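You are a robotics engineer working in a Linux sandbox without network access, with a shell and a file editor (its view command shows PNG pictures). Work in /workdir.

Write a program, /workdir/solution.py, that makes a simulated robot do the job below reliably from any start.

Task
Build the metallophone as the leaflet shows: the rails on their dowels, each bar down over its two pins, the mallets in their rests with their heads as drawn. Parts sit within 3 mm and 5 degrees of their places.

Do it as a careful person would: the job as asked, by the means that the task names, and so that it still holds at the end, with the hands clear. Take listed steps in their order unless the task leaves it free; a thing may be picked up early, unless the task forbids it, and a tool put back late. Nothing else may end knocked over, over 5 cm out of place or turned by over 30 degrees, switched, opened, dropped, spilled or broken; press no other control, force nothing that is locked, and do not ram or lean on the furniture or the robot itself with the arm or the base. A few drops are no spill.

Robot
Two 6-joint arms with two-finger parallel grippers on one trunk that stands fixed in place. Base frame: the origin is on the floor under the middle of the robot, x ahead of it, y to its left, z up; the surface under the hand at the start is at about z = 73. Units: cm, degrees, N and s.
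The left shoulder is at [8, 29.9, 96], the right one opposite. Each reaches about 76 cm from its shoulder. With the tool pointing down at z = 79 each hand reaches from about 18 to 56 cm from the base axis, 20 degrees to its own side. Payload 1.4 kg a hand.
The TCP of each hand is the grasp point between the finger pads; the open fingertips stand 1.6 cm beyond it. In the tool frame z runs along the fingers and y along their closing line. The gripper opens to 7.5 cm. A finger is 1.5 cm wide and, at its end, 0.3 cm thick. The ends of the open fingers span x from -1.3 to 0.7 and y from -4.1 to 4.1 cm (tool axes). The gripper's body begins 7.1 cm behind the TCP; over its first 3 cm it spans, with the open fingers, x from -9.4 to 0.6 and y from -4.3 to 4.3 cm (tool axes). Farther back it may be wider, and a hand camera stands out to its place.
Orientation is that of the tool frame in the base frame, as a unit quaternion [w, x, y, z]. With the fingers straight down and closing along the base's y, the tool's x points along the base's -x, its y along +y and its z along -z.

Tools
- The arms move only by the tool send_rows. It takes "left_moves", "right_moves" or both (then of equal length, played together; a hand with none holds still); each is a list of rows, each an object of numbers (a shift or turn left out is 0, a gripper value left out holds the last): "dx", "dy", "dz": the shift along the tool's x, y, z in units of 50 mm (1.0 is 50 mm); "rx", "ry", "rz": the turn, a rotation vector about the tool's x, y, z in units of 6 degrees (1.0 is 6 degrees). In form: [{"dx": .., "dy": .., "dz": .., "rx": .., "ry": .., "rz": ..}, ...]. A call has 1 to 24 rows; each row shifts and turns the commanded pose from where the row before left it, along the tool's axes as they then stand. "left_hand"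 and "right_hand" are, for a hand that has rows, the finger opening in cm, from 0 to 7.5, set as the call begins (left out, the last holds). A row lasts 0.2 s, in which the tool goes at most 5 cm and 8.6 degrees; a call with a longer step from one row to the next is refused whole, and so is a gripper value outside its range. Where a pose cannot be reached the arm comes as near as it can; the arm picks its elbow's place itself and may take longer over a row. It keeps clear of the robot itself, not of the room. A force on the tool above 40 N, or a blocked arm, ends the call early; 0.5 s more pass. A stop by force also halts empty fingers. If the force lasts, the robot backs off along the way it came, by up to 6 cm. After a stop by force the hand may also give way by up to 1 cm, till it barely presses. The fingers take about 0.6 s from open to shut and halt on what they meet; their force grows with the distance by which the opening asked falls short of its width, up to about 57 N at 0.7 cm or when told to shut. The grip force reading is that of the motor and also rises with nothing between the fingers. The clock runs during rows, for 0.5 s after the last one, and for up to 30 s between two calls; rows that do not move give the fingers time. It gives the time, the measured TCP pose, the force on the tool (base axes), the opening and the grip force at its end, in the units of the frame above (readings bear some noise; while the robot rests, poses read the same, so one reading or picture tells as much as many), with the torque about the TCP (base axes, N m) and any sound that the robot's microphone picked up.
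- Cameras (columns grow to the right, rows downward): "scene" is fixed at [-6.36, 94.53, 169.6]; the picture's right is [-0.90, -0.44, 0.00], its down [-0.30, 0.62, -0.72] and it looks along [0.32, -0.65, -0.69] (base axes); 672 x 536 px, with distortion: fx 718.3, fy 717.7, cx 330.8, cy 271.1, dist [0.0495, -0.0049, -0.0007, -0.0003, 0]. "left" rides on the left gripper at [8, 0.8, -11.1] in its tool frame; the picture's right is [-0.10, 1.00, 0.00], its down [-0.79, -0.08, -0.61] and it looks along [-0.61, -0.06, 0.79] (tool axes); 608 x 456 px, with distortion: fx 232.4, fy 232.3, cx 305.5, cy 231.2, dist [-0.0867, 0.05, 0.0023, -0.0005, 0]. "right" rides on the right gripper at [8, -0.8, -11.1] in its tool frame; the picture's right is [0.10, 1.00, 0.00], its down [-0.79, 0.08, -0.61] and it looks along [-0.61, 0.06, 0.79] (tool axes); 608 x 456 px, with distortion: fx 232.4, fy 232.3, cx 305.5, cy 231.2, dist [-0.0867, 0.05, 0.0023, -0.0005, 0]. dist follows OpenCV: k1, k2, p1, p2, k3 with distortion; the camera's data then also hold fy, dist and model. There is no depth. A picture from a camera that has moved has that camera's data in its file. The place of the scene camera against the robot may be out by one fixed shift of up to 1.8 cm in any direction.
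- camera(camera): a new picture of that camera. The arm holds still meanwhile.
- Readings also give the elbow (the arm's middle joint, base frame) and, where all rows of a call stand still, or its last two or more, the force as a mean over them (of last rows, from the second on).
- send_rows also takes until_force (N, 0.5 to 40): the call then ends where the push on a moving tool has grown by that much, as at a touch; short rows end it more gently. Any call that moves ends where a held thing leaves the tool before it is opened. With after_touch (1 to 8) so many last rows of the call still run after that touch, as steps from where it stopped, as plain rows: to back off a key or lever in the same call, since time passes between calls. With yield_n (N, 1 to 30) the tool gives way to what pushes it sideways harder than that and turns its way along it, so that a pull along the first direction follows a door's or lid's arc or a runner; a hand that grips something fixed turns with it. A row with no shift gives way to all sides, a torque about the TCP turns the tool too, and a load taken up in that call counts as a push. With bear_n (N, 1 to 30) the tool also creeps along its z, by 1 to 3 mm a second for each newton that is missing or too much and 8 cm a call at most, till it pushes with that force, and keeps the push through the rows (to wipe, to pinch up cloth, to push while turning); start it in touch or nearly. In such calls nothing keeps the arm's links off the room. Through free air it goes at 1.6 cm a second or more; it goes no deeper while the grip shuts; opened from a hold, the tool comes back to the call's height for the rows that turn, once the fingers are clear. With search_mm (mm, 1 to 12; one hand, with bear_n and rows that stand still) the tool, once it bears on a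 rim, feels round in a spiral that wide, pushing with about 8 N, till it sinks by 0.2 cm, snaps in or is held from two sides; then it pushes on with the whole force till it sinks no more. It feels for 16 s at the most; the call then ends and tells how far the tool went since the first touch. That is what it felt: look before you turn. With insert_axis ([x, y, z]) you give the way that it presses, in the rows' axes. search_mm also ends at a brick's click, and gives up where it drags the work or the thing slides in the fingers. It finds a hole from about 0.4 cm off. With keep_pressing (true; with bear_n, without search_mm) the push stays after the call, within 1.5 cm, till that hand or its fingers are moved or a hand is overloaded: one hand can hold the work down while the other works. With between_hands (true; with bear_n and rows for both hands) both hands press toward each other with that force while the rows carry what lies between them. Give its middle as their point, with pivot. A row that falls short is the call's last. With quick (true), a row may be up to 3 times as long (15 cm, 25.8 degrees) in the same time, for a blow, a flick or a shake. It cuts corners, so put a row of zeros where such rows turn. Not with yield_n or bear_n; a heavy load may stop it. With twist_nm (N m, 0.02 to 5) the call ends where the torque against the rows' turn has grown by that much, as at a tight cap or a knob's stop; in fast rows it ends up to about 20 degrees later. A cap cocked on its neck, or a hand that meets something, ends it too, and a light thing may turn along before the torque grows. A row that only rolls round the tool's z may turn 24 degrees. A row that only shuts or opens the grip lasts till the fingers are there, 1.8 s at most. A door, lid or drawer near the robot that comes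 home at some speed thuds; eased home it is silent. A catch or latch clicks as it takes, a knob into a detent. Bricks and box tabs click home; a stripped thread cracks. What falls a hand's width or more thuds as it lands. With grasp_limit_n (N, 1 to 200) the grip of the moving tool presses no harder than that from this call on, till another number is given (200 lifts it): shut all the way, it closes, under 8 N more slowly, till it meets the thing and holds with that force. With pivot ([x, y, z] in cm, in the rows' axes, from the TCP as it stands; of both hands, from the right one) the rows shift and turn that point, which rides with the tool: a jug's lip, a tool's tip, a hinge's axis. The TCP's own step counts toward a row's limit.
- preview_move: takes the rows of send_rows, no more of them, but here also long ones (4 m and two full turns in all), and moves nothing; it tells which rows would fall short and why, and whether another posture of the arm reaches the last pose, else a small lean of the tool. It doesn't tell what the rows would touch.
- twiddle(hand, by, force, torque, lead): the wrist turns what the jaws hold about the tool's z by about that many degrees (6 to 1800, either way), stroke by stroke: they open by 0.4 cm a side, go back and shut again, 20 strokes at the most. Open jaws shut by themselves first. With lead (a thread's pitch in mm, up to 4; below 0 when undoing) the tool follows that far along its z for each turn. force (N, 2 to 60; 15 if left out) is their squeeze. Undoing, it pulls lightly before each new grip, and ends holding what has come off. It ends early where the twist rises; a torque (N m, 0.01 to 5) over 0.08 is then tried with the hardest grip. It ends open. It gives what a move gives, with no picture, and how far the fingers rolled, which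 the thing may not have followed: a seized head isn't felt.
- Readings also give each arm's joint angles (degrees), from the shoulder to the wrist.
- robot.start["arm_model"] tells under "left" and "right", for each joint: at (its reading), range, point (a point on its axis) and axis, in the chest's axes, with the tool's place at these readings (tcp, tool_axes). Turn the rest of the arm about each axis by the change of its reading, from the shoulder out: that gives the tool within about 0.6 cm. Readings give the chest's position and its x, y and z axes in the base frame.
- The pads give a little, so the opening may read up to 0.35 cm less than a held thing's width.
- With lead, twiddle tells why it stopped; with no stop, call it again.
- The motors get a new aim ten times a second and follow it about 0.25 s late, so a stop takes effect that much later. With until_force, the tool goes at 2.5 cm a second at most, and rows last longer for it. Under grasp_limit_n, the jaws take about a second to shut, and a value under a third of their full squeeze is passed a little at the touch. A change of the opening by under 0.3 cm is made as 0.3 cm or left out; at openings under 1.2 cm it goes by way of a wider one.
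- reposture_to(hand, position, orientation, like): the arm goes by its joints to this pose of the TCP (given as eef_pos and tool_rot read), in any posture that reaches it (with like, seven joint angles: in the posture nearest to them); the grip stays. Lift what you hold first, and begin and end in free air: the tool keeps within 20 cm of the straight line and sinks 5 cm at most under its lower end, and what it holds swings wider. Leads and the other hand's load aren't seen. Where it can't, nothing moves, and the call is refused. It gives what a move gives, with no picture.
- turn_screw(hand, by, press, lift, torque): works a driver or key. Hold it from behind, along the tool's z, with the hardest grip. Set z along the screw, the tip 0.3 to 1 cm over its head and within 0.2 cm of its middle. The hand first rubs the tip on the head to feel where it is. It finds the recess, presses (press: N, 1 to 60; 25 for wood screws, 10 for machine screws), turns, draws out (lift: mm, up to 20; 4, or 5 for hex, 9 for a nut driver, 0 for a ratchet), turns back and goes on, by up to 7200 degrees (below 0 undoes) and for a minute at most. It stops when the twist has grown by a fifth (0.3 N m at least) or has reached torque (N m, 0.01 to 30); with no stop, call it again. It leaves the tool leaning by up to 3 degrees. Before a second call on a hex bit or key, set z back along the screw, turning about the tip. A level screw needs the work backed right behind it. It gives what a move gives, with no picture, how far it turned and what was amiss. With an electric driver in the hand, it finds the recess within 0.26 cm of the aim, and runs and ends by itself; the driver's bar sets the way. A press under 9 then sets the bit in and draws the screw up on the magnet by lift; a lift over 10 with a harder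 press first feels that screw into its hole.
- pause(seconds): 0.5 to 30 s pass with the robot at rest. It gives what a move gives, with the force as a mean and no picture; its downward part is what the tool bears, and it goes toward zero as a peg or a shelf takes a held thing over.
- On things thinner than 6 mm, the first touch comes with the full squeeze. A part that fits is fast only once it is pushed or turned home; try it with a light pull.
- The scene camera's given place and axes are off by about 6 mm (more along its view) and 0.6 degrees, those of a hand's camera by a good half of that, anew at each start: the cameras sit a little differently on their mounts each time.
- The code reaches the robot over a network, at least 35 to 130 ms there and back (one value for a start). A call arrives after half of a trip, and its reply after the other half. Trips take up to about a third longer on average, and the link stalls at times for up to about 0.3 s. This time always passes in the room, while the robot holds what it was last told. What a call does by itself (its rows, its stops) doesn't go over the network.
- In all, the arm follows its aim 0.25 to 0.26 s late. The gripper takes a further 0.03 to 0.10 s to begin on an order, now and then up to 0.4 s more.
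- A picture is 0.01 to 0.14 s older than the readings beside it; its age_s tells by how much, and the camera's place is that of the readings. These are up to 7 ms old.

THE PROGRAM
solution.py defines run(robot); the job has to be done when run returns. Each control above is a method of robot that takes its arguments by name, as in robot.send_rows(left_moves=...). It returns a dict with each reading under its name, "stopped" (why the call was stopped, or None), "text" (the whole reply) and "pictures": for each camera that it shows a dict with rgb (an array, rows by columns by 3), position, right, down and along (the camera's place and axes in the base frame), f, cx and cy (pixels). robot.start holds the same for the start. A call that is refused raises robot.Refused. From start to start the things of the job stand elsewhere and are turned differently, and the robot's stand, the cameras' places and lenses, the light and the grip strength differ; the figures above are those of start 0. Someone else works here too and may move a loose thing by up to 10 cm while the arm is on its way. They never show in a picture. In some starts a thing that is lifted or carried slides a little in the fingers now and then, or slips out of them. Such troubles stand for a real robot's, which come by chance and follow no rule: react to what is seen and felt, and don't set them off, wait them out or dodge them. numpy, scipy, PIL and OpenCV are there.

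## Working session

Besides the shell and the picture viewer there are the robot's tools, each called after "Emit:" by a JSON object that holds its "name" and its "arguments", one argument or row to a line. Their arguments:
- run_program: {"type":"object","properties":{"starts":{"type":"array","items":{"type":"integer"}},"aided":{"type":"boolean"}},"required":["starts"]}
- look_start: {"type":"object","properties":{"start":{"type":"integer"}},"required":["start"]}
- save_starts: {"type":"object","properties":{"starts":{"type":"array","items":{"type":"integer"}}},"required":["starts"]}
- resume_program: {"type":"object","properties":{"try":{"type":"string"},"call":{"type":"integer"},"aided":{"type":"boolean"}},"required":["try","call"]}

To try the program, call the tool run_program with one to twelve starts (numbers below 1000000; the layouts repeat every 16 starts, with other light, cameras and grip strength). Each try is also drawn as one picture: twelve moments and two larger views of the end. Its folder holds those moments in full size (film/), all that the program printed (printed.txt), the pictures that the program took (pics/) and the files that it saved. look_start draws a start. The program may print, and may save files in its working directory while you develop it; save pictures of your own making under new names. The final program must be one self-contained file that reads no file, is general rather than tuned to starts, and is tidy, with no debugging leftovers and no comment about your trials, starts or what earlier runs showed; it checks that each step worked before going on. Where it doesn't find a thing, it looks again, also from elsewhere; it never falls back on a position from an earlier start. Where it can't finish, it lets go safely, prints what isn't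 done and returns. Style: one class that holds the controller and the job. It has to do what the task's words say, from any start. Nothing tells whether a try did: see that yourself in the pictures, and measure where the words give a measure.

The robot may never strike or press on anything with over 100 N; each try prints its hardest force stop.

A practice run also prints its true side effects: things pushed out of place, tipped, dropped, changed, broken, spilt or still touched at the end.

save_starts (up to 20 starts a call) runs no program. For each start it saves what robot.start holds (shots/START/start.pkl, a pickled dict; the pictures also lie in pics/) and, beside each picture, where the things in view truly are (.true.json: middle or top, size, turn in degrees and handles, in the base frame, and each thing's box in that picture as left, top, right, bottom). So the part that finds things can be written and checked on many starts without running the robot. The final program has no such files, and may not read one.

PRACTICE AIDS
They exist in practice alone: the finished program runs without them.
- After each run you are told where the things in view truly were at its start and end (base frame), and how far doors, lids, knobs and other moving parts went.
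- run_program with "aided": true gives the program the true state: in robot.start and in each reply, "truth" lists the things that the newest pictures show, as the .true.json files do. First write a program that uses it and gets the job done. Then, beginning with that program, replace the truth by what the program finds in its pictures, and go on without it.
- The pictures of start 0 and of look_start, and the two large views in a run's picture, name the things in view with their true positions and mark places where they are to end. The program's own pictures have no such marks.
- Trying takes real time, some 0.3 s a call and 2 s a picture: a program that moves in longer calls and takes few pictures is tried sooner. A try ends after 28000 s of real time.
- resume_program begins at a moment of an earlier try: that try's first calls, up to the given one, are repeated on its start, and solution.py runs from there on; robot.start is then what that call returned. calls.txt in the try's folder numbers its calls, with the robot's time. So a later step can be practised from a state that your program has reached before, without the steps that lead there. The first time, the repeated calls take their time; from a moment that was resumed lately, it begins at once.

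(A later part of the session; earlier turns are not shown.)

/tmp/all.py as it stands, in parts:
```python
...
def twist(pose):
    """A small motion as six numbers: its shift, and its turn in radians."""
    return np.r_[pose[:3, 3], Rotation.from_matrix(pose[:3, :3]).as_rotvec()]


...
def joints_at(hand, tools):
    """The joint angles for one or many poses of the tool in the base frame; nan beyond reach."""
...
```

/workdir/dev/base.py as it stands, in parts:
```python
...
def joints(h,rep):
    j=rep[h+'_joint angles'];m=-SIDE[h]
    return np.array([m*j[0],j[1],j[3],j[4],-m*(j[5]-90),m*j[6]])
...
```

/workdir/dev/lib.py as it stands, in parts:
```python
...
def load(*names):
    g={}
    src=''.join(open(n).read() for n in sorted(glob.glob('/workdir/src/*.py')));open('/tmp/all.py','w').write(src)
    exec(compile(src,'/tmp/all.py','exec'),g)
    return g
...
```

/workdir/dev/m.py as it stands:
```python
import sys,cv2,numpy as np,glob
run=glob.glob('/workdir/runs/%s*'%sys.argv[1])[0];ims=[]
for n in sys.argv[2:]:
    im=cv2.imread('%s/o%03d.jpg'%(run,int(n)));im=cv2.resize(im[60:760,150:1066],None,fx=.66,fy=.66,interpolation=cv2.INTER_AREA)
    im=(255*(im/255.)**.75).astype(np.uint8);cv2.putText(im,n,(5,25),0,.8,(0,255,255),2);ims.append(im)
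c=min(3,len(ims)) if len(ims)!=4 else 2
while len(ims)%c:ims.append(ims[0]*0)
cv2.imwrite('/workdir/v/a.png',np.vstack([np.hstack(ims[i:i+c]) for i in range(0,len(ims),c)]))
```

Emit:
{"name": "run_program", "arguments": {
  "starts": [18,21,23]
}}

```text
start 18: the program ran to its end; ended at 1100 s after 577 calls; force stops 0; side effects: none; picture: runs/017_start18/film.png
truly, at the start (base frame, cm): pin rail middle [43.7, 4.0, 75.3], turned -90.0 degrees; pin rail middle [38.5, 4.0, 75.3], turned -90.0 degrees; tone bar middle [54.4, -24.5, 75.3], turned 0.0 degrees; tone bar middle [59.8, 32.5, 75.3], turned 0.0 degrees; tone bar middle [65.2, -24.5, 75.3], turned 0.0 degrees; tone bar middle [49.0, 32.5, 75.3], turned 0.0 degrees; tone bar middle [49.0, -24.5, 75.3], turned 0.0 degrees; tone bar middle [65.2, 32.5, 75.3], turned 0.0 degrees; tone bar middle [59.8, -24.5, 75.3], turned 0.0 degrees; tone bar middle [54.4, 32.5, 75.3], turned 0.0 degrees; lesson mallet middle [40.4, 32.0, 75.4], turned 90.0 degrees; lesson mallet middle [40.4, -24.0, 75.4], turned -90.0 degrees; workbench lamp switch middle [30.8, -65.2, 63.3], turned to 7.0 degrees (shut -7.0, open 7.0)
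truly, at the end (base frame, cm): pin rail middle [57.3, 4.1, 78.7], turned -88.0 degrees; pin rail middle [63.6, 4.1, 78.7], turned -92.0 degrees; tone bar middle [60.5, 17.5, 79.1], turned -90.0 degrees; tone bar middle [60.5, 13.7, 79.1], turned -90.0 degrees; tone bar middle [60.4, 9.9, 79.1], turned -90.0 degrees; tone bar middle [60.6, 6.0, 79.1], turned -90.0 degrees; tone bar middle [60.4, 2.2, 79.1], turned -90.0 degrees; tone bar middle [60.4, -1.6, 79.1], turned -90.0 degrees; tone bar middle [60.5, -5.5, 79.1], turned -90.0 degrees; tone bar middle [60.5, -9.3, 79.1], turned -90.0 degrees; lesson mallet middle [52.3, 4.0, 76.2], turned 91.0 degrees; lesson mallet middle [49.5, 4.2, 76.2], turned -90.0 degrees; workbench lamp switch middle [30.8, -65.2, 63.3], turned to 7.0 degrees (shut -7.0, open 7.0)
truly, parts that move: workbench lamp switch turns from -7 (shut) to 7 (open) degrees: 7 at the start, 7 to 7 on the way, 7 at the end
[-1.   0.5  2.3 -0.8  0.5  3.8] F3
559 1054   watch True w0.56 cam 0.74/552 d0.03/0.0 box 0.73 -0.4,0.5,0.1 0.77 slip 0.03/0.2 off [-0.8  0.6  1.2 -0.7  0.6  3.1] F4
561 1056   watch True w0.56 cam 0.74/548 d0.05/0.0 box 0.73 -0.4,0.5,0.1 0.76 slip 0.01/0.1 off [-0.8  0.8  1.2 -0.6  0.8  3.1] F6
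563 1058   watch True w0.56 cam 0.73/545 d0.09/0.0 box 0.73 -0.4,0.5,0.1 0.72 slip 0.00/0.0 off [-0.8  0.8  1.2 -0.6  0.8  3.2] F6
566 1062   confirm mallet True True cam 0.73/653 d0.15/0.1 box 0.73 -0.4,0.5,0.1 0.79 0.78 [-1.3  1.7  0.  -1.3  1.7  0. ]
569 1073  view cam 0.76/1570 d0.31/0.6 box 0.74 -0.4,0.4,0.1
571 1077  view cam 0.77/1826 d0.11/0.2 box 0.73 -0.3,0.4,0.1
573 1080  view cam 0.77/1836 d0.02/0.1 box 0.74 -0.3,0.4,0.1
576 1091  view cam 0.77/1597 d0.13/0.1 box 0.75 -0.2,0.4,0.1
576 1091 review red bar True 0.85/65 [-0.8  0.  -0. ] | 0.83/68 [-0.6  0.2  0. ] | 0.83/69 [-0.4  0.2  0. ] | 0.83/113 [-0.7 -0.1 -0. ]
576 1091 review orange bar True 0.67/107 [-0.3 -0.3  0. ] | 0.66/31 [-0.6  0.1 -0. ] | 0.67/32 [-0.4  0.1  0. ] | 0.78/105 [-0.6 -0.1  0. ]
576 1091 review yellow bar True 0.68/97 [-0.8  0.6  0. ] | 0.68/46 [-0.8  0.4  0. ] | 0.65/45 [-0.8  0.5  0. ] | 0.69/88 [-0.8  0.6  0. ]
576 1091 review green bar True 0.77/62 [ 0.7 -0.3  0. ] | 0.85/127 [ 0.8 -0.2  0. ] | 0.84/126 [ 0.8 -0.3  0. ] | 0.69/59 [ 0.5 -0.2  0. ]
576 1091 review teal bar True 0.84/65 [-1.6  0.7 -0. ] | 0.83/122 [-1.4  0.8 -0. ] | 0.84/123 [-1.4  0.8 -0. ] | 0.85/67 [-1.6  0.8  0. ]
576 1091 review blue bar True 0.84/63 [-1.6  0.9 -0. ] | 0.84/67 [-1.3  0.9 -0. ] | 0.84/66 [-1.4  0.8 -0. ] | 0.85/71 [-1.6  1.1 -0. ]
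576 1091 review purple bar True 0.81/78 [-0.1  0.8 -0. ] | 0.78/36 [-0.1  0.2  0. ] | 0.73/34 [-0.1  0.2  0. ] | 0.85/108 [-0.   0.7  0. ]
576 1091 review pink bar True 0.86/73 [-0.3  0.6 -0.4] | 0.82/38 [-0.6  0.5 -0. ] | 0.84/41 [-0.   0.8  0.2] | 0.84/53 [-0.5  0.9  0. ]
576 1091 review mallet True 0.85/93 [-0.5 -0.2  0.8 -0.2  0.   0. ] | 0.82/86 [ 0.2 -0.2  1.7 -0.2  0.   0. ] | 0.82/87 [0.3 0.1 1.7 0.1 0.  0. ] | 0.83/89 [-0.4  0.2  1.3  0.2  0.   0. ]
576 1091 review mallet True 0.81/69 [-0.9  1.2 -0.8  1.2 -0.  -0. ] | 0.83/87 [-0.3  1.2  0.1  1.2 -0.   0. ] | 0.84/87 [-0.3  1.2  0.1  1.2  0.   0. ] | 0.84/87 [-0.6  1.6 -0.7  1.6  0.   0. ]
The metallophone is built.
BRIEF {'ROUTE': 22, 'CIRCLE': 2, 'STOP': 14, 'locate failed': 5, 'TRAVEL FAILED': 2, 'ABANDON': 2, 'FIND': 4, 'LOWER FAILED': 2, 'PICK FAILED': 2, 'NONE': 1}
calls 577 pictures 226 clock 1100.2

start 21: the program ran to its end; ended at 763 s after 417 calls; force stops 0; side effects: none; picture: runs/017_start21/film.png
truly, at the start (base frame, cm): pin rail middle [38.7, -11.0, 75.3], turned -90.0 degrees; pin rail middle [33.5, -11.0, 75.3], turned -90.0 degrees; tone bar middle [49.4, -39.5, 75.3], turned 0.0 degrees; tone bar middle [54.8, 17.5, 75.3], turned 0.0 degrees; tone bar middle [60.2, -39.5, 75.3], turned 0.0 degrees; tone bar middle [44.0, 17.5, 75.3], turned 0.0 degrees; tone bar middle [44.0, -39.5, 75.3], turned 0.0 degrees; tone bar middle [60.2, 17.5, 75.3], turned 0.0 degrees; tone bar middle [54.8, -39.5, 75.3], turned 0.0 degrees; tone bar middle [49.4, 17.5, 75.3], turned 0.0 degrees; lesson mallet middle [35.4, 17.0, 75.4], turned 90.0 degrees; lesson mallet middle [35.4, -39.0, 75.4], turned -90.0 degrees; orange record cloth middle [62.8, 41.3, 75.0], its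 own corners [[61.5, 40.5, 73.1], [55.5, 34.0, 73.6], [69.5, 35.0, 73.1], [67.0, 48.8, 73.1]], 29% lying open
truly, at the end (base frame, cm): pin rail middle [58.7, -11.0, 78.7], turned -93.0 degrees; pin rail middle [52.3, -11.0, 78.7], turned -88.0 degrees; tone bar middle [55.5, 2.4, 79.1], turned -89.0 degrees; tone bar middle [55.6, -1.4, 79.1], turned -89.0 degrees; tone bar middle [55.5, -5.2, 79.1], turned -89.0 degrees; tone bar middle [55.5, -9.0, 79.1], turned -89.0 degrees; tone bar middle [55.5, -12.8, 79.1], turned -89.0 degrees; tone bar middle [55.5, -16.6, 79.1], turned -89.0 degrees; tone bar middle [55.4, -20.6, 79.1], turned -89.0 degrees; tone bar middle [55.5, -24.3, 79.1], turned -89.0 degrees; lesson mallet middle [47.4, -11.0, 76.2], turned 90.0 degrees; lesson mallet middle [44.6, -11.0, 76.2], turned -90.0 degrees; metallophone work board middle [46.5, -11.0, 74.4], turned -90.0 degrees; orange record cloth middle [62.8, 41.3, 75.0], its own corners [[61.5, 40.5, 73.1], [55.5, 34.0, 73.6], [69.5, 35.0, 73.1], [67.0, 48.8, 73.1]], 29% lying open
.5 31.6] F1
398  725   watch True w0.56 cam 0.76/583 d0.06/0.2 box 0.76 0.0,-0.9,-0.0 0.84 slip 0.04/0.2 off [ 0.8 -1.7 15.9  1.2 -1.7 15.3] F1
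400  728   watch True w0.56 cam 0.75/569 d0.15/0.3 box 0.74 0.0,-0.8,-0.0 0.82 slip 0.01/0.1 off [ 0.3  1.3 11.3  0.5  1.3 11.4] F4
402  731   watch True w0.56 cam 0.75/560 d0.14/0.2 box 0.74 0.1,-0.8,-0.0 0.84 slip 0.00/0.1 off [-0.3 -1.   9.6 -0.3 -1.   9.2] F1
402  731   lower
404  733   watch True w0.56 cam 0.75/530 d0.03/0.1 box 0.75 0.1,-0.8,-0.1 0.85 slip 0.01/0.1 off [-0.4 -0.1  2.6 -0.5 -0.1  2.2] F1
407  737   confirm mallet True True cam 0.77/628 d0.08/0.1 box 0.77 0.1,-0.9,-0.1 0.84 0.84 [-0.4  0.   0.  -0.2  0.  -0. ]
410  743  view cam 0.79/1647 d0.23/0.2 box 0.77 0.1,-0.8,-0.0
412  747  view cam 0.79/1822 d0.08/0.2 box 0.76 0.1,-0.7,-0.0
414  750  view cam 0.80/1855 d0.16/0.3 box 0.77 0.2,-0.7,-0.0
416  754  view cam 0.79/1704 d0.08/0.1 box 0.77 0.2,-0.6,-0.0
416  754 review red bar True 0.84/64 [-0.6 -0.4  0. ] | 0.81/32 [-0.3 -0.4 -0. ] | 0.82/40 [-0.5 -0.1 -0. ] | 0.77/97 [-0.2 -0.3 -0. ]
416  754 review orange bar True 0.73/115 [ 0.6 -0.2  0. ] | 0.73/29 [ 0.8 -0.1  0. ] | 0.71/27 [ 0.6 -0.4  1.1] | 0.71/72 [1.2 0.1 0. ]
416  754 review yellow bar True 0.64/97 [0.1 0.3 0. ] | 0.70/56 [0.4 0.4 0. ] | 0.71/59 [0.  0.6 0. ] | 0.68/48 [0.8 0.8 0. ]
416  754 review green bar True 0.78/58 [-0.5  0.5  0. ] | 0.79/120 [-0.6  0.7  0. ] | 0.85/124 [-0.2  0.7  0. ] | 0.81/51 [0.2 1.  0. ]
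416  754 review teal bar True 0.82/62 [-0.   0.6 -0. ] | 0.81/120 [0.1 0.8 0. ] | 0.86/124 [0.1 0.9 0. ] | 0.85/58 [0.4 1.  0. ]
416  754 review blue bar True 0.82/72 [-0.5  1.1 -0. ] | 0.77/32 [-0.4  1.1 -0. ] | 0.85/53 [-0.4  1.2 -0. ] | 0.83/106 [0.  1.5 0. ]
416  754 review purple bar True 0.85/87 [-0.8 -0.5  0. ] | 0.67/29 [-1.  -0.4 -0. ] | 0.72/30 [-0.8 -0.4  0. ] | 0.78/95 [-0.6 -0.4 -0. ]
416  754 review pink bar True 0.85/74 [-0.2  0.4 -0.4] | 0.84/52 [-0.5  0.7 -0. ] | 0.80/52 [-0.6  0.4 -0. ] | 0.84/46 [-0.2  1.  -0. ]
416  754 review mallet True 0.86/94 [ 0.7 -0.1  0.7 -0.1  0.1  0.1] | 0.84/93 [0.9 0.3 1.1 0.3 0.2 0.2] | 0.84/89 [1.3 0.1 1.5 0.1 0.2 0.3] | 0.85/93 [0.8 0.1 0.9 0.1 0.1 0.2]
416  754 review mallet True 0.85/72 [-0.1  0.   0.4  0.   0.   0. ] | 0.84/93 [-0.1 -0.1  0.6 -0.1  0.   0. ] | 0.84/91 [0.1 0.1 1.1 0.1 0.  0. ] | 0.85/94 [0.  0.3 0.5 0.3 0.  0. ]
The metallophone is built.
BRIEF {'ROUTE': 16, 'PICK FAILED': 2, 'CIRCLE': 1, 'LOWER FAILED': 1, 'STOP': 4}
calls 417 pictures 162 clock 762.5

start 23: the program ran to its end; ended at 635 s after 354 calls; force stops 0; side effects: none; picture: runs/017_start23/film.png
truly, at the start (base frame, cm): pin rail middle [28.7, -6.0, 75.3], turned -90.0 degrees; pin rail middle [23.5, -6.0, 75.3], turned -90.0 degrees; tone bar middle [39.4, -34.5, 75.3], turned 0.0 degrees; tone bar middle [44.8, 22.5, 75.3], turned 0.0 degrees; tone bar middle [50.2, -34.5, 75.3], turned 0.0 degrees; tone bar middle [34.0, 22.5, 75.3], turned 0.0 degrees; tone bar middle [34.0, -34.5, 75.3], turned 0.0 degrees; tone bar middle [50.2, 22.5, 75.3], turned 0.0 degrees; tone bar middle [44.8, -34.5, 75.3], turned 0.0 degrees; tone bar middle [39.4, 22.5, 75.3], turned 0.0 degrees; lesson mallet middle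 [25.4, 22.0, 75.4], turned 90.0 degrees; lesson mallet middle [25.4, -34.0, 75.4], turned -90.0 degrees; metallophone work board middle [36.5, -6.0, 74.4], turned -90.0 degrees; metallophone sound box middle [42.3, -6.0, 76.2], turned -90.0 degrees; metallophone leaflet middle [66.5, 7.0, 86.3], turned -88.0 degrees; orange record cloth middle [52.8, 46.3, 75.0], its own corners [[51.5, 45.5, 73.1], [45.5, 39.0, 73.6], [59.5, 40.0, 73.1], [57.0, 53.8, 73.1]], 29% lying open
truly, at the end (base frame, cm): pin rail middle [48.7, -5.9, 78.7], turned -93.0 degrees; pin rail middle [42.3, -5.9, 78.7], turned -88.0 degrees; tone bar middle [45.4, 7.5, 79.1], turned -90.0 degrees; tone bar middle [45.5, 3.7, 79.1], turned -90.0 degrees; tone bar middle [45.5, -0.1, 79.1], turned -90.0 degrees; tone bar middle [45.6, -4.0, 79.1], turned -90.0 degrees; tone bar middle [45.5, -7.7, 79.1], turned -90.0 degrees; tone bar middle [45.5, -11.7, 79.1], turned -90.0 degrees; tone bar middle [45.5, -15.5, 79.1], turned -90.0 degrees; tone bar middle [45.6, -19.3, 79.1], turned -90.0 degrees; lesson mallet middle [37.4, -6.0, 76.2], turned 90.0 degrees; lesson mallet middle [34.5, -6.0, 76.2], turned -90.0 degrees; orange record cloth middle [52.8, 46.3, 75.0], its own corners [[51.5, 45.5, 73.1], [45.5, 39.0, 73.6], [59.5, 40.0, 73.1], [57.0, 53.8, 73.1]], 29% lying open; yellow choir t-shirt middle [53.0, -60.4, 76.3], its own corners (two of the hem, then the upper outer ends) [[46.4, -60.7, 73.1], [52.0, -60.9, 73.1], [55.8, -70.3, 73.1], [47.2, -52.6, 73.6]], the middle of its top edge [61.2, -61.0, 73.2], 20% lying open; metallophone work board middle [36.5, -6.0, 74.4], turned -90.0 degrees; metallophone sound box middle [42.3, -6.0, 76.2], turned -90.0 degrees
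0.15/0.4 box 0.71 -0.7,0.4,0.2 0.81 slip 0.07/0.3 off [ 3.1 -4.  28.3  2.3 -4.  27.8] F1
334  585   watch True w0.55 cam 0.72/636 d0.03/0.1 box 0.72 -0.7,0.4,0.2 0.80 slip 0.03/0.2 off [ 0.1 -1.5 14.9  0.1 -1.5 14.5] F1
336  588   watch True w0.55 cam 0.71/604 d0.01/0.1 box 0.70 -0.7,0.4,0.2 0.82 slip 0.02/0.1 off [-0.2  0.1  9.7 -0.8  0.1  9.6] F1
336  588   lower
338  590   watch True w0.55 cam 0.71/574 d0.05/0.1 box 0.71 -0.7,0.4,0.2 0.84 slip 0.08/0.3 off [-0.   0.4  3.5 -0.5  0.4  4.1] F2
340  592   watch True w0.57 cam 0.71/552 d0.05/0.2 box 0.70 -0.7,0.4,0.2 0.79 slip 0.08/0.4 off [-0.4  0.3  0.1 -0.4  0.3  1.7] F4
343  596   confirm mallet True True cam 0.72/689 d0.07/0.1 box 0.71 -0.6,0.4,0.2 0.79 0.76 [-0.3  0.6 -0.  -1.   0.6 -0.2]
346  607  view cam 0.76/1668 d0.11/0.1 box 0.74 -0.6,0.3,0.2
349  618  view cam 0.77/1846 d0.11/0.1 box 0.75 -0.6,0.3,0.2
351  622  view cam 0.74/1710 d0.07/0.1 box 0.70 -0.5,0.3,0.2
353  627  view cam 0.76/1620 d0.13/0.3 box 0.74 -0.5,0.3,0.1
353  627 review red bar True 0.84/50 [-0.9 -0.3 -0. ] | 0.81/34 [-0.9 -0.3 -0. ] | 0.80/41 [-1.5  0.2 -0. ] | 0.73/93 [-0.7 -0.2 -0. ]
353  627 review orange bar True 0.64/92 [ 0.   0.2 -0. ] | 0.63/20 [0.2 0.3 0. ] | 0.62/24 [-0.8  0.3  0. ] | 0.63/44 [0.7 0.6 0. ]
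353  627 review yellow bar True 0.70/50 [0.5 0.7 0. ] | 0.67/55 [-0.3  0.6  0. ] | 0.67/49 [0.6 0.8 0. ]
353  627 review green bar True 0.85/58 [1.2 0.2 0. ] | 0.79/108 [1.  0.2 0. ] | 0.74/110 [0.8 0.2 0. ] | 0.85/55 [1.1 0.6 0. ]
353  627 review teal bar True 0.84/48 [ 0.3  0.8 -0. ] | 0.84/113 [0.7 1.1 0. ] | 0.82/121 [0.1 1.1 0. ] | 0.84/57 [0.5 1.3 0. ]
353  627 review blue bar True 0.83/52 [-0.3  0.2 -0. ] | 0.85/21 [-0.1  0.1  0. ] | 0.81/34 [-0.7  0.2 -0. ] | 0.85/107 [0.1 0.2 0. ]
353  627 review purple bar True 0.84/78 [-0.   0.4 -0. ] | 0.78/28 [0.2 0.  0. ] | 0.77/37 [-0.8  0.2 -0. ] | 0.83/99 [0.5 0.5 0. ]
353  627 review pink bar True 0.84/76 [ 0.9  0.9 -0.2] | 0.83/50 [1.  0.4 0. ] | 0.82/57 [0.5 0.3 0. ] | 0.86/43 [1.  0.8 0. ]
353  627 review mallet True 0.85/94 [ 0.6 -0.2 -0.1 -0.2  0.1 -0. ] | 0.85/94 [ 0.7  0.  -0.1  0.   0.1 -0. ] | 0.84/88 [0.9 0.1 0.5 0.1 0.2 0.1] | 0.80/88 [ 0.5 -0.1 -0.3 -0.1  0.1 -0.1]
353  627 review mallet True 0.82/90 [ 0.2  0.5 -0.1  0.5  0.  -0. ] | 0.81/90 [ 0.1  0.5 -0.2  0.5  0.  -0. ] | 0.83/87 [ 0.3  0.6 -0.   0.6  0.1  0. ] | 0.77/84 [ 0.   0.5 -0.4  0.5  0.  -0.1]
The metallophone is built.
BRIEF {'ROUTE': 14, 'PICK FAILED': 2}
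calls 354 pictures 138 clock 635.0
```

```bash
cd /workdir; grep -E -B1 "FAIL|CIRCLE|FIND|ABAN|!!|NONE|failed|MOVED" runs/017_start18/printed.txt | cut -c1-170 | head -90; grep -E "ROUTE" runs/017_start18/printed.txt
```

```text
 69  136   watch True w4.06 cam 0.64/337 d0.05/0.1 box 0.64 0.1,-0.1,0.1 0.74 slip 0.00/0.0 off [ 0.3  0.6 11.5  0.   0.6 10.7] F2
 69  136   CIRCLE
--
130  257   recheck True cam 0.71/533 d1.44/1.6 0.85 0.84 [-0.03  0.01 -0.   -0.    0.   -0.35]
132  259    locate failed left cam 0.35/242 d0.00/0.0
--
167  323  route yellow bar right STOP [-14. -12.   0.] -90 c14 t16/16 l4/24  0s
   !! 168 stopped in row 4 (right hand): the held thing left the tool; the commanded pose is now the measured one clock: 324.9 left_eef_pos: [25.85, 38.82, 98.31] left_to
168  325   TRAVEL FAILED [-13.68 -11.89   4.99]
168  325 ABANDON 0.0
170  328 FIND yellow bar [ 13.57 -28.13   6.7 ]
--
181  353  route yellow bar right STOP [-12. -12.   0.] -60 c15 t20/21 l8/21  0s
   !! 182 stopped in row 22 (right hand): the held thing left the tool; the commanded pose is now the measured one clock: 358.4 left_eef_pos: [25.87, 38.8, 98.31] left_to
182  358   TRAVEL FAILED [-11.87 -11.71   4.79]
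182  358 ABANDON 0.0
184  362 FIND yellow bar [ -2.19 -19.12   7.61]
--
264  494   watch True w2.07 cam 0.69/762 d0.06/0.1 box 0.69 0.1,0.4,0.1 0.68 0.69 slip 0.05/0.7 off [1.2 0.6 4.7 1.4 0.4 0.5] F3
264  494   LOWER FAILED
--
319  583 ROUTE blue bar left STOP [-14. -16.   0.] 90 c25 t21/21 l6/17  4s
323  600    locate failed left cam 0.25/112 d0.00/0.0
323  600    locate failed left cam 0.22/96 d0.00/0.0
323  600    locate failed left cam 0.45/109 d0.00/0.0
323  600   recheck False cam 0.45/109 d0.00/0.0  [ 0.  0.  0.  0.  0. -0.]
323  600 FIND blue bar [13.55 28.4   1.2 ]
--
326  607  found True
326  607  PICK FAILED 7.48
--
328  617   recheck True cam 0.71/323 d1.65/2.8 0.86 0.86 [-0.07 -0.13  0.    0.   -0.   -0.62]
330  620    locate failed left cam 0.45/203 d0.00/0.0
330  620   recheck True cam 0.65/302 d2.18/2.0 0.82 0.66 [ 0.18 -0.17  0.31 -0.76 -0.15  0.38]
330  620  PICK FAILED 3.58
--
402  758   watch True w2.07 cam 0.73/932 d0.08/0.1 box 0.72 -0.6,0.5,0.2 0.77 slip 0.02/0.3 off [ 2.1  1.7 14.2  2.1  1.5 13.5] F2
402  758   CIRCLE
404  764   watch True w2.07 cam 0.73/910 d0.04/0.1 box 0.71 -0.5,0.5,0.2 0.72 slip 0.03/0.8 off [ 5.9  5.  13.4  5.9  4.9 12.7] F1
404  764   LOWER FAILED
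--
437  846   recheck True cam 0.68/160 d0.26/0.4 0.85 0.76 [ 0.17  0.1  -0.28 -0.79  0.78 -0.29]
437  846 ROUTE pink bar NONE 4s
437  846 FIND pink bar [-14.1  -11.83  -0.28]
--
The metallophone is built.
BRIEF {'ROUTE': 22, 'CIRCLE': 2, 'STOP': 14, 'locate failed': 5, 'TRAVEL FAILED': 2, 'ABANDON': 2, 'FIND': 4, 'LOWER FAILED': 2, 'PICK FAILED': 2, 'NONE': 1}
 13   39 ROUTE rail left final c7 t30/30 l25/15  0s
 46   94 ROUTE rail left final c8 t40/40 l17/11  0s
 84  154 ROUTE red bar right STOP [-12. -12.   0.] -60 c11 t10/10 l18/25  7s
102  202 ROUTE red bar left final c3 t30/30 l27/16 flush 0s
127  249 ROUTE orange bar left final c3 t26/26 l10/10  0s
156  298 ROUTE yellow bar right STOP [-14. -12.   0.] -90 c18 t16/16 l7/24  2s
172  333 ROUTE yellow bar right STOP [-12. -12.   0.] -60 c18 t21/21 l8/21  2s
186  365 ROUTE yellow bar right STOP [-12. -12.   0.] -60 c13 t10/10 l23/24 flush 1s
202  393 ROUTE yellow bar left final c4 t30/30 l29/12 flush 0s
226  438 ROUTE green bar left final c4 t35/35 l25/12  0s
291  530 ROUTE teal bar right final c9 t37/37 l19/6  0s
319  583 ROUTE blue bar left STOP [-14. -16.   0.] 90 c25 t21/21 l6/17  4s
326  607 ROUTE blue bar left STOP [-14. -16.   0.] 90 c25 t21/21 l6/17  4s
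330  620 ROUTE blue bar left STOP [-14. -16.   0.] 90 c31 t24/23 l8/18  11s
348  663 ROUTE blue bar right final c5 t30/30 l19/12 flush 0s
383  722 ROUTE purple bar right final c6 t30/30 l8/7  0s
419  785 ROUTE pink bar left STOP [-14. -12.   0.] 90 c11 t10/10 l14/13  22s
437  846 ROUTE pink bar NONE 4s
440  860 ROUTE pink bar right final c2 t30/30 l21/14 flush 0s
475  916 ROUTE mallet left final c1 t20/20 l12/9  0s
502  966 ROUTE mallet right final c0 t25/25 l22/14  0s
535 1020 ROUTE mallet right final c0 t25/25 l14/14  0s
BRIEF {'ROUTE': 22, 'CIRCLE': 2, 'STOP': 14, 'locate failed': 5, 'TRAVEL FAILED': 2, 'ABANDON': 2, 'FIND': 4, 'LOWER FAILED': 2, 'PICK FAILED': 2, 'NONE': 1}
```

```bash
cd /workdir && for r in 21 23; do echo == $r; grep -E -B3 -A1 "FAIL|CIRCLE|FIND|ABAN|!!|NONE|failed|MOVED" runs/017_start$r/printed.txt | cut -c1-170 | head -40; done
```

```text
== 21
 39   77 ROUTE rail right final c5 t15/15 l19/17  0s
 42   83   spot rail [-14.3    6.13  -0.  ] 90 tilt 0 0.60/0.55 0.70/0.62 0.83 cam 0.78/915 d0.03/0.2 box 0.57 0.5,0.5,0.0 
 42   83   recheck True cam 0.78/915 d0.03/0.2 box 0.57 0.5,0.5,0.0 0.60/0.55 0.70/0.62 0.83 [ 6.13  1.25 -0.   -0.    0.01  0.  ]
 42   83  PICK FAILED 5.57
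 42   83 ROUTE rail right final c5 t15/15 l22/17  0s
 45   87   recheck True cam 0.77/817 d0.05/0.1 box 0.61 0.4,0.4,0.0 0.82 0.82 [ 0.9   0.22 -0.    0.   -0.    0.11]
 45   87  PICK FAILED 5.57
 45   87 ROUTE rail right final c5 t10/10 l25/12  0s
--
 67  122   watch True w4.06 cam 0.78/797 d0.02/0.1 box 0.78 0.1,0.4,0.2 0.80 slip 0.01/0.0 off [ 0.5 -0.5 13.9  0.6 -0.5 14.2] F1
 67  122   lower
 69  125   watch True w4.06 cam 0.79/797 d0.03/0.1 box 0.79 0.1,0.4,0.2 0.80 slip 0.03/0.0 off [ 0.9 -0.5 10.2  1.7 -0.5 12.3] F3
 69  125   CIRCLE
 71  130   watch True w4.06 cam 0.79/791 d0.16/0.3 box 0.78 0.1,0.4,0.2 0.80 slip 0.01/0.2 off [ 0.6 -0.2  4.8  1.8 -0.  12.3] F1
 71  130   LOWER FAILED
 73  134   watch True w4.06 cam 0.79/774 d0.04/0.1 box 0.78 0.1,0.3,0.2 0.78 slip 0.02/0.1 off [ 0.1  2.2 26.3  1.4  2.3 29.9] F2
--
416  754 review mallet True 0.86/94 [ 0.7 -0.1  0.7 -0.1  0.1  0.1] | 0.84/93 [0.9 0.3 1.1 0.3 0.2 0.2] | 0.84/89 [1.3 0.1 1.5 0.1 0.2 0.3] | 0.85/93 [0.8 0.1 0.9 0.1 0.1
416  754 review mallet True 0.85/72 [-0.1  0.   0.4  0.   0.   0. ] | 0.84/93 [-0.1 -0.1  0.6 -0.1  0.   0. ] | 0.84/91 [0.1 0.1 1.1 0.1 0.  0. ] | 0.85/94 [0.  0.3 0.5 0
The metallophone is built.
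BRIEF {'ROUTE': 16, 'PICK FAILED': 2, 'CIRCLE': 1, 'LOWER FAILED': 1, 'STOP': 4}
calls 417 pictures 162 clock 762.5
== 23
 39   77 ROUTE rail right final c7 t5/5 l22/15  0s
 41   82   spot rail [-14.13  -5.94  -0.  ] 90 tilt 0 0.60/0.77 0.54/0.62 0.79 cam 0.77/602 d0.07/0.3 
 41   82   recheck True cam 0.77/602 d0.07/0.3 0.60/0.77 0.54/0.62 0.79 [-6.    1.09  0.   -0.   -0.   -0.01]
 41   82  PICK FAILED 5.58
 41   82 ROUTE rail right final c9 t10/10 l16/14  0s
 44   87   recheck True cam 0.74/484 d0.10/0.5 0.78 0.79 [-1.41  0.31  0.   -0.    0.01 -0.05]
 44   87  PICK FAILED 5.58
 44   87 ROUTE rail right final c9 t10/10 l15/14  0s
--
353  627 review mallet True 0.85/94 [ 0.6 -0.2 -0.1 -0.2  0.1 -0. ] | 0.85/94 [ 0.7  0.  -0.1  0.   0.1 -0. ] | 0.84/88 [0.9 0.1 0.5 0.1 0.2 0.1] | 0.80/88 [ 0.5 -0.1 -0.
353  627 review mallet True 0.82/90 [ 0.2  0.5 -0.1  0.5  0.  -0. ] | 0.81/90 [ 0.1  0.5 -0.2  0.5  0.  -0. ] | 0.83/87 [ 0.3  0.6 -0.   0.6  0.1  0. ] | 0.77/84 [ 0.   0
The metallophone is built.
BRIEF {'ROUTE': 14, 'PICK FAILED': 2}
calls 354 pictures 138 clock 635.0
```

```bash
cd /workdir && f=runs/017_start18/printed.txt; for r in "127 140" "156 190" "244 291" "319 340" "396 406" "428 442" "515 535"; do set -- $r; awk -v a=$1 -v b=$2 '$1>=a && $1<=b' $f | cut -c1-150; echo; done
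```

```text
127  249   confirm red bar True True cam 0.72/771 d0.06/0.1 box 0.70 0.2,0.0,0.0 0.77 0.76 [ 1.   0.1 -0.   1.  -0.5 -0. ]
127  249 ROUTE orange bar left final c3 t26/26 l10/10  0s
130  257   recheck True cam 0.71/533 d1.44/1.6 0.85 0.84 [-0.03  0.01 -0.   -0.    0.   -0.35]
132  259    locate failed left cam 0.35/242 d0.00/0.0
132  259   recheck True cam 0.69/457 d1.26/1.8 0.83 0.82 [ 0.01  0.01 -0.    0.    0.    0.12]
137  268   watch True w2.07 cam 0.73/477 d0.35/0.7 0.71 0.73 slip 0.15/1.2  F1
137  268  route orange bar left final c1 t26/26 l8/10  0s
139  274   watch True w2.07 cam 0.78/761 d0.26/0.3 box 0.78 0.2,0.0,0.0 0.71 0.74 slip 0.05/1.0 off [-5.2  4.6 29.2 -5.2  3.7 30.6] F1

156  298   confirm orange bar True True cam 0.74/733 d0.22/0.2 box 0.73 0.2,0.2,-0.1 0.64 0.62 [ 1.3 -0.1 -0.   1.3 -0.   0. ]
156  298 ROUTE yellow bar right STOP [-14. -12.   0.] -90 c18 t16/16 l7/24  2s
160  312   recheck True cam 0.75/400 d0.31/0.3 0.70 0.70 [-0.05 -0.06  0.    0.    0.   -0.22]
162  315   recheck True cam 0.74/302 d0.05/0.2 0.72 0.71 [ 0.01 -0.02  0.   -0.    0.   -0.01]
167  323   watch True w2.10 cam 0.81/289 d0.01/0.1 0.64 0.65 slip 0.21/0.7  F3
167  323  route yellow bar right STOP [-14. -12.   0.] -90 c14 t16/16 l4/24  0s
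168  325   TRAVEL FAILED [-13.68 -11.89   4.99]
168  325 ABANDON 0.0
170  328 FIND yellow bar [ 13.57 -28.13   6.7 ]
172  333   spot yellow bar [ 13.14 -28.52   1.2 ] 92 tilt 0 0.78/0.84 0.51/0.64 0.77 cam 0.74/501 d0.34/0.4 box 0.73 0.2,0.4,-0.1 up 0.36
172  333  found True
172  333 ROUTE yellow bar right STOP [-12. -12.   0.] -60 c18 t21/21 l8/21  2s
174  341   recheck True cam 0.74/484 d0.19/0.2 0.73 0.79 [ 0.06 -0.03  0.   -0.    0.   -0.17]
176  344   recheck True cam 0.71/344 d0.32/0.2 0.78 0.76 [ 0.04 -0.01  0.   -0.   -0.01  0.08]
181  353   watch True w2.10 cam 0.76/361 d0.03/0.0 0.74 slip 0.10/0.2  F2
181  353  route yellow bar right STOP [-12. -12.   0.] -60 c15 t20/21 l8/21  0s
182  358   TRAVEL FAILED [-11.87 -11.71   4.79]
182  358 ABANDON 0.0
184  362 FIND yellow bar [ -2.19 -19.12   7.61]
186  365   spot yellow bar [ -1.93 -20.23  -0.  ] 2 tilt 0 0.85/0.84 0.55/0.59 0.85 cam 0.78/1241 d0.08/0.2 box 0.76 0.2,0.4,-0.1 up 0.42
186  365  found True
186  365 ROUTE yellow bar right STOP [-12. -12.   0.] -60 c13 t10/10 l23/24 flush 1s
188  368   recheck True cam 0.76/913 d0.11/0.1 box 0.72 0.2,0.5,-0.1 0.77 0.76 [-0.02  0.02 -0.    0.    0.    0.02]
190  371   recheck True cam 0.73/623 d0.26/0.3 box 0.68 0.1,0.6,-0.1 0.70 0.70 [ 0.01  0.01  0.   -0.   -0.   -0.04]

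244  471   watch True w2.07 cam 0.70/848 d0.05/0.1 box 0.69 0.2,0.6,0.1 0.78 slip 0.01/0.2 off [ 0.4  2.2 17.7  0.4  2.  17.8] F1
246  474   watch True w2.07 cam 0.68/844 d0.01/0.1 box 0.68 0.2,0.6,0.1 0.77 slip 0.01/0.2 off [-0.6 -0.6 19.3 -0.6 -0.5 19. ] F0
246  474   lower
248  476   watch True w2.07 cam 0.70/827 d0.05/0.1 box 0.70 0.2,0.5,0.1 0.73 slip 0.05/0.7 off [-0.4  0.1  7.5 -0.4  0.8  7.2] F1
250  479   watch True w2.07 cam 0.69/770 d0.20/0.2 box 0.70 0.2,0.5,0.1 0.65 0.63 slip 0.04/0.4 off [0.3 1.1 0.4 0.3 0.9 0.1] F3
252  481   watch True w2.07 cam 0.69/765 d0.08/0.1 box 0.70 0.2,0.5,0.1 0.65 0.67 slip 0.19/2.4 off [ 1.9 -0.   3.3  2.   0.4  0.3] F4
254  483   watch True w2.07 cam 0.69/762 d0.04/0.0 box 0.69 0.2,0.5,0.1 0.71 0.72 slip 0.08/1.1 off [2.3 0.6 4.8 2.5 0.5 0.5] F2
256  485   watch True w2.07 cam 0.69/761 d0.07/0.1 box 0.69 0.1,0.5,0.1 0.70 0.70 slip 0.06/0.5 off [2.4 0.8 4.6 2.5 0.4 0.3] F2
258  487   watch True w2.07 cam 0.69/760 d0.08/0.0 box 0.69 0.1,0.5,0.1 0.68 0.64 slip 0.05/0.5 off [2.1 1.2 4.8 2.2 0.5 0.4] F5
260  489   watch True w2.07 cam 0.69/759 d0.08/0.1 box 0.69 0.1,0.5,0.1 0.68 0.70 slip 0.02/0.4 off [2.  0.9 4.9 2.1 0.4 0.4] F3
262  491   watch True w2.07 cam 0.69/759 d0.06/0.0 box 0.69 0.1,0.4,0.1 0.68 0.68 slip 0.03/0.3 off [1.6 0.9 5.3 1.8 0.4 0.5] F2
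264  494   watch True w2.07 cam 0.69/762 d0.06/0.1 box 0.69 0.1,0.4,0.1 0.68 0.69 slip 0.05/0.7 off [1.2 0.6 4.7 1.4 0.4 0.5] F3
264  494   LOWER FAILED
266  497   watch True w2.07 cam 0.70/870 d0.06/0.0 box 0.70 0.1,0.4,0.1 0.78 slip 0.11/1.4 off [-8.2  4.  15.2 -8.2  4.2 15.1] F1
268  500   watch True w2.07 cam 0.68/854 d0.14/0.2 box 0.68 0.1,0.4,0.2 0.78 slip 0.01/0.3 off [-1.4 -2.  19.6 -1.4 -1.8 19.9] F1
270  504   watch True w2.07 cam 0.68/833 d0.05/0.1 box 0.68 0.0,0.4,0.2 0.80 slip 0.03/0.2 off [-0.3  0.9 17.6 -0.3  1.  17.4] F1
272  506   watch True w2.07 cam 0.68/848 d0.02/0.1 box 0.68 0.0,0.4,0.2 0.79 slip 0.01/0.2 off [-0.4 -0.3 17.1 -0.4 -0.3 17. ] F0
272  506   lower
274  509   watch True w2.07 cam 0.70/790 d0.04/0.0 box 0.70 -0.0,0.4,0.2 0.67 0.70 slip 0.16/1.9 off [-0.1  1.1  6.2 -0.1  0.8  4.1] F1
276  512   watch True w2.07 cam 0.69/769 d0.04/0.1 box 0.69 -0.0,0.4,0.2 0.65 0.66 slip 0.17/1.7 off [-0.6  1.2  5.5 -0.4  1.1  1.7] F2
278  514   watch True w2.07 cam 0.69/761 d0.01/0.1 box 0.69 -0.0,0.4,0.2 0.67 0.65 slip 0.04/0.4 off [1.7 0.6 5.6 1.8 0.1 1.5] F2
280  516   watch True w2.07 cam 0.69/762 d0.04/0.1 box 0.69 -0.0,0.4,0.2 0.67 0.68 slip 0.03/0.4 off [ 1.6 -0.5  5.7  1.7  0.   1.5] F3
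282  519   watch True w2.07 cam 0.68/755 d0.23/0.1 box 0.67 -0.0,0.4,0.2 0.68 0.66 slip 0.04/0.5 off [ 1.5 -0.6  5.7  1.7 -0.1  1.4] F6
284  521   watch True w2.07 cam 0.68/752 d0.08/0.1 box 0.68 -0.0,0.4,0.2 0.71 0.72 slip 0.08/0.5 off [ 1.8 -0.2  4.9  1.9 -0.1  0.8] F3
286  523   watch True w2.07 cam 0.68/751 d0.09/0.1 box 0.68 -0.0,0.4,0.2 0.70 0.72 slip 0.04/0.6 off [ 1.7  0.1  4.5  1.8 -0.1  0.7] F6
288  526   watch True w2.07 cam 0.69/763 d0.14/0.2 box 0.69 -0.0,0.4,0.2 0.70 0.69 slip 0.12/1.5 off [ 1.3 -0.4  3.3  1.3 -0.2  0.5] F3
291  530   confirm green bar True True cam 0.66/875 d0.02/0.1 box 0.66 -0.1,0.4,0.3 0.61 0.60 [ 1.1 -0.3  0.   1.1 -0.3  0. ]
291  530 ROUTE teal bar right final c9 t37/37 l19/6  0s

319  583   confirm teal bar True True cam 0.72/865 d0.04/0.2 box 0.71 -1.0,0.7,0.1 0.66 0.65 [-1.3  0.8  0.  -1.3  0.6  0. ]
319  583 ROUTE blue bar left STOP [-14. -16.   0.] 90 c25 t21/21 l6/17  4s
323  600    locate failed left cam 0.25/112 d0.00/0.0
323  600    locate failed left cam 0.22/96 d0.00/0.0
323  600    locate failed left cam 0.45/109 d0.00/0.0
323  600   recheck False cam 0.45/109 d0.00/0.0  [ 0.  0.  0.  0.  0. -0.]
323  600 FIND blue bar [13.55 28.4   1.2 ]
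326  607   spot blue bar [13.55 28.56  1.2 ] 90 tilt 0 0.47/0.63 0.45/0.43 0.84 cam 0.74/797 d0.16/0.3 box 0.74 -1.0,0.6,0.1 up 0.54
326  607  found True
326  607  PICK FAILED 7.48
326  607 ROUTE blue bar left STOP [-14. -16.   0.] 90 c25 t21/21 l6/17  4s
328  617   recheck True cam 0.71/323 d1.65/2.8 0.86 0.86 [-0.07 -0.13  0.    0.   -0.   -0.62]
330  620    locate failed left cam 0.45/203 d0.00/0.0
330  620   recheck True cam 0.65/302 d2.18/2.0 0.82 0.66 [ 0.18 -0.17  0.31 -0.76 -0.15  0.38]
330  620  PICK FAILED 3.58
330  620 ROUTE blue bar left STOP [-14. -16.   0.] 90 c31 t24/23 l8/18  11s
333  634   recheck True cam 0.73/388 d0.32/0.1 0.83 0.82 [-0.2   0.18 -0.3   0.76  0.15 -0.15]
335  637   recheck True cam 0.70/306 d0.32/0.4 0.83 0.82 [ 0.01 -0.02  0.    0.    0.    0.15]
340  645   watch True w2.10 cam 0.79/299 d0.22/0.5 0.80 slip 0.15/0.3  F2
340  645  route blue bar left STOP [-14. -16.   0.] 90 c18 t22/23 l7/18  1s

396  750   watch True w2.07 cam 0.77/1023 d0.02/0.2 box 0.75 -0.5,0.6,0.2 0.74 slip 0.04/0.5 off [-2.3 -2.7 28.8 -2.3 -2.6 29.4] F1
398  752   watch True w2.07 cam 0.76/1005 d0.02/0.1 box 0.75 -0.5,0.6,0.2 0.75 slip 0.04/0.2 off [ 0.  -1.7 21.9  0.  -1.7 22.2] F2
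400  755   watch True w2.07 cam 0.75/970 d0.13/0.1 box 0.74 -0.5,0.5,0.2 0.74 slip 0.02/0.3 off [-0.3 -0.2 17.4 -0.3 -0.1 17.2] F6
400  755   lower
402  758   watch True w2.07 cam 0.73/932 d0.08/0.1 box 0.72 -0.6,0.5,0.2 0.77 slip 0.02/0.3 off [ 2.1  1.7 14.2  2.1  1.5 13.5] F2
402  758   CIRCLE
404  764   watch True w2.07 cam 0.73/910 d0.04/0.1 box 0.71 -0.5,0.5,0.2 0.72 slip 0.03/0.8 off [ 5.9  5.  13.4  5.9  4.9 12.7] F1
404  764   LOWER FAILED
406  767   watch True w2.07 cam 0.77/1006 d0.01/0.1 box 0.76 -0.5,0.5,0.2 0.66 0.66 slip 0.04/0.2 off [ 4.4  4.5 34.8  4.4  4.4 34.5] F2

429  830   watch True w2.07 cam 0.74/430 d0.12/0.1 0.82 slip 0.12/0.2  F3
429  830  route pink bar left STOP [-14. -12.   0.] 90 c11 t10/10 l13/14  1s
432  838   watch True w2.07 cam 0.63/177 d0.27/0.2 0.81 slip 0.05/0.1  F1
437  846   recheck True cam 0.68/160 d0.26/0.4 0.85 0.76 [ 0.17  0.1  -0.28 -0.79  0.78 -0.29]
437  846 ROUTE pink bar NONE 4s
437  846 FIND pink bar [-14.1  -11.83  -0.28]
440  860   spot pink bar [-14.07 -11.87  -0.  ] 90 tilt 0 0.85/0.94 0.85 cam 0.76/987 d0.05/0.4 box 0.74 -0.4,0.3,0.2 up 0.26
440  860  found True
440  860 ROUTE pink bar right final c2 t30/30 l21/14 flush 0s
442  866   recheck True cam 0.74/759 d0.04/0.3 box 0.73 -0.5,0.3,0.1 0.83 0.79 [ 0.06 -0.05 -0.08  0.07 -0.4  -0.1 ]

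516  997   watch True w0.56 cam 0.74/651 d0.05/0.1 box 0.73 -0.6,0.7,0.1 0.75 slip 0.03/0.2 off [ 0.4 -2.4 15.1 -0.2 -2.4 14.2] F1
518 1000   watch True w0.56 cam 0.75/623 d0.04/0.1 box 0.74 -0.6,0.6,0.1 0.69 0.70 slip 0.04/0.2 off [ 0.4 -0.6 11.4  0.4 -0.6 11.1] F1
518 1000   lower
520 1003   watch True w0.56 cam 0.75/595 d0.06/0.1 box 0.74 -0.5,0.6,0.1 0.70 0.72 slip 0.04/0.2 off [-0.3  0.5  5.9 -0.2  0.5  6.1] F2
522 1005   watch True w0.56 cam 0.74/572 d0.02/0.1 box 0.73 -0.5,0.7,0.1 0.72 slip 0.04/0.3 off [-0.2  0.4  3.9 -0.4  0.4  4.7] F3
524 1007   watch True w0.56 cam 0.74/597 d0.04/0.1 box 0.74 -0.5,0.6,0.1 0.74 slip 0.02/0.1 off [-0.7  1.   1.6 -1.2  1.   2.8] F3
526 1009   watch True w0.56 cam 0.75/596 d0.12/0.2 box 0.74 -0.5,0.6,0.1 0.76 slip 0.04/0.1 off [-1.   1.1  1.4 -1.4  1.1  2.7] F4
528 1011   watch True w0.56 cam 0.74/581 d0.11/0.1 box 0.73 -0.5,0.6,0.1 0.72 0.73 slip 0.01/0.1 off [-1.1  1.1  1.5 -1.4  1.1  2.6] F6
530 1013   watch True w0.56 cam 0.75/586 d0.11/0.1 box 0.74 -0.5,0.6,0.1 0.77 slip 0.05/0.4 off [-0.9  0.9  2.2 -1.3  0.9  2.4] F5
532 1014   watch True w0.56 cam 0.74/586 d0.03/0.1 box 0.74 -0.5,0.5,0.1 0.77 slip 0.01/0.1 off [-0.8  0.9  2.1 -1.2  0.9  2.1] F6
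535 1020   confirm mallet True False cam 0.74/606 d0.14/0.1 box 0.73 -0.5,0.6,0.1 0.76 0.74 [-1.8  1.6  0.  -0.6  1.6  0. ]
535 1020 ROUTE mallet right final c0 t25/25 l14/14  0s
```

```bash
cd /workdir/dev && cat > t17.py <<'E'
from lib import *
g=load();globals().update(g)
st=pickle.load(open(glob.glob('/workdir/runs/%s/state%03d.pkl'%(sys.argv[1],int(sys.argv[2])))[0],'rb'))
arm=st['arms'][int(sys.argv[3])]
for m in arm.moments[-int(sys.argv[4]):]:
    e=twist(inv(m.read)@st['anchor']@m.tool)
    j=joints_at(arm.hand,st['anchor']@m.tool)-m.joints
    print('%5.0f'%m.way,m.joints.round(0),'err',np.r_[e[:3],np.degrees(e[3:])],'sd %.2f/%.2f'%(np.sqrt(np.trace(m.noise[:3,:3])),np.degrees(np.sqrt(np.trace(m.noise[3:,3:])))))
E
ls ../runs/017_start18 | grep state | tr '\n' ' '; python3 t17.py 017_start18 156 0 22; echo; python3 t17.py 017_start18 383 0 14; python3 m.py 017_start18 130 132 323 328 330 167 >/dev/null; cd ..
```

```text
state013.pkl state046.pkl state084.pkl state127.pkl state156.pkl state226.pkl state291.pkl state319.pkl state383.pkl state419.pkl state475.pkl state502.pkl state566.pkl  1450 [-23.  65.  42.  37.  13.  -9.] err [ 0.07 -0.24 -0.44  1.66 -2.77 -4.92] sd 0.05/0.21
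 1939 [-47.  45.  86.  22.  -5.  16.] err [ 0.26 -0.64 -0.15 -0.15 -2.75 -3.84] sd 0.12/0.33
 1950 [-46.  48.  86.  19.  -7.  18.] err [ 0.22 -0.78 -0.21 -0.14 -2.62 -3.72] sd 0.07/0.25
 1966 [-46.  49.  86.  20.  -7.  18.] err [ 0.29 -0.79 -0.11 -0.15 -2.66 -3.65] sd 0.11/0.27
 2094 [-15.  56.  57.  41.   7.  -7.] err [-0.18 -0.08 -0.2   1.53 -3.07 -4.61] sd 0.05/0.23
 2100 [-14.  57.  59.  39.   7.  -7.] err [-0.17 -0.06 -0.19  1.49 -3.   -4.68] sd 0.05/0.21
 2102 [-14.  57.  60.  37.   8.  -7.] err [-0.22 -0.08 -0.22  1.57 -3.03 -4.66] sd 0.05/0.21
 2107 [-14.  57.  61.  35.   7.  -7.] err [-0.23 -0.   -0.22  1.47 -3.02 -4.71] sd 0.04/0.21
 2108 [-14.  58.  61.  35.   7.  -7.] err [-0.22 -0.09 -0.23  1.54 -3.12 -4.62] sd 0.04/0.20
 2120 [-14.  56.  58.  40.   7.  -6.] err [-0.2  -0.03 -0.17  1.43 -2.97 -4.66] sd 0.05/0.22
 2284 [ -2.  66.  42.  66.  25. -87.] err [-0.13  0.62  0.9   2.16  0.64 -4.84] sd 0.07/0.33
 2295 [ -2.  70.  37.  66.  26. -87.] err [-0.53 -0.4   0.23  3.76  0.71 -5.59] sd 0.06/0.33
 2317 [ -2.  70.  39.  67.  26. -86.] err [-0.53 -0.46  0.29  3.97  0.57 -5.63] sd 0.05/0.27
 2450 [-16.  65.  40.  53.   0. -12.] err [-0.05  0.2  -0.13  1.49 -2.75 -4.4 ] sd 0.05/0.22
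 2456 [-16.  65.  41.  51.   1. -11.] err [-0.02 -0.09 -0.16  1.65 -2.75 -4.26] sd 0.05/0.21
 2460 [-16.  67.  40.  51.   2. -11.] err [ 0.04 -0.08 -0.16  1.58 -2.75 -4.3 ] sd 0.04/0.21
 2462 [-17.  67.  40.  51.   3. -11.] err [ 0.06 -0.08 -0.13  1.65 -2.72 -4.34] sd 0.04/0.20
 2471 [-17.  69.  36.  54.   4. -11.] err [ 0.15 -0.07 -0.14  1.7  -2.72 -4.37] sd 0.04/0.21
 2476 [-17.  70.  34.  55.   5. -11.] err [ 0.18 -0.06 -0.16  1.65 -2.76 -4.38] sd 0.04/0.21
 2479 [-17.  70.  36.  53.   5. -11.] err [ 0.13 -0.03 -0.15  1.66 -2.74 -4.4 ] sd 0.04/0.20
 2485 [-17.  69.  38.  51.   4. -11.] err [ 0.07 -0.04 -0.13  1.6  -2.81 -4.49] sd 0.04/0.20
 2504 [-17.  70.  29.  59.   5. -11.] err [ 0.31  0.05 -0.1   1.62 -2.62 -4.51] sd 0.05/0.22

 3665 [-26.  66.  46.  38.  14. -16.] err [ 0.03 -0.15 -0.28  1.95 -2.89 -4.9 ] sd 0.04/0.21
 3670 [-27.  65.  48.  37.  15. -17.] err [ 0.02  0.04 -0.18  1.85 -2.83 -5.05] sd 0.04/0.22
 3673 [-27.  65.  50.  36.  14. -17.] err [-0.03 -0.05 -0.25  1.85 -2.9  -5.11] sd 0.04/0.22
 3674 [-27.  64.  50.  35.  15. -17.] err [ 0.02 -0.11 -0.27  1.89 -2.85 -4.97] sd 0.04/0.21
 3679 [-27.  64.  52.  33.  15. -17.] err [-0.09  0.01 -0.25  1.85 -2.93 -5.13] sd 0.04/0.22
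 3690 [-27.  63.  49.  39.  15. -17.] err [ 0.03 -0.07 -0.2   1.93 -2.75 -4.99] sd 0.04/0.22
 4449 [ 1. 43. 70. 40. -1.  7.] err [-0.46  0.31 -0.13  0.97 -3.35 -4.24] sd 0.09/0.29
 4653 [  1.  76.  23.  65. -10.  96.] err [ 0.22  0.94 -1.6  -5.19  0.37 -2.86] sd 0.10/0.40
 4664 [  1.  77.  28.  61. -11.  96.] err [ 0.68 -0.97 -0.53 -3.23  0.35 -3.84] sd 0.13/0.42
 4702 [  1.  70.  38.  55. -11.  96.] err [ 0.59 -0.24 -0.6  -3.4   0.41 -3.68] sd 0.07/0.34
 4709 [  1.  72.  40.  52. -11.  96.] err [ 0.39 -0.14 -0.53 -3.35  0.08 -3.59] sd 0.06/0.32
 4725 [  1.  72.  39.  53. -11.  96.] err [ 0.39 -0.18 -0.43 -3.15 -0.02 -3.57] sd 0.07/0.30
 4961 [-59.  58.  63.  41.  12.  41.] err [-0.01 -1.18  0.28 -1.52 -2.26 -5.12] sd 0.12/0.32
 4982 [-59.  58.  64.  42.  13.  41.] err [-0.11 -1.27  0.25 -1.52 -2.31 -5.02] sd 0.11/0.28
```

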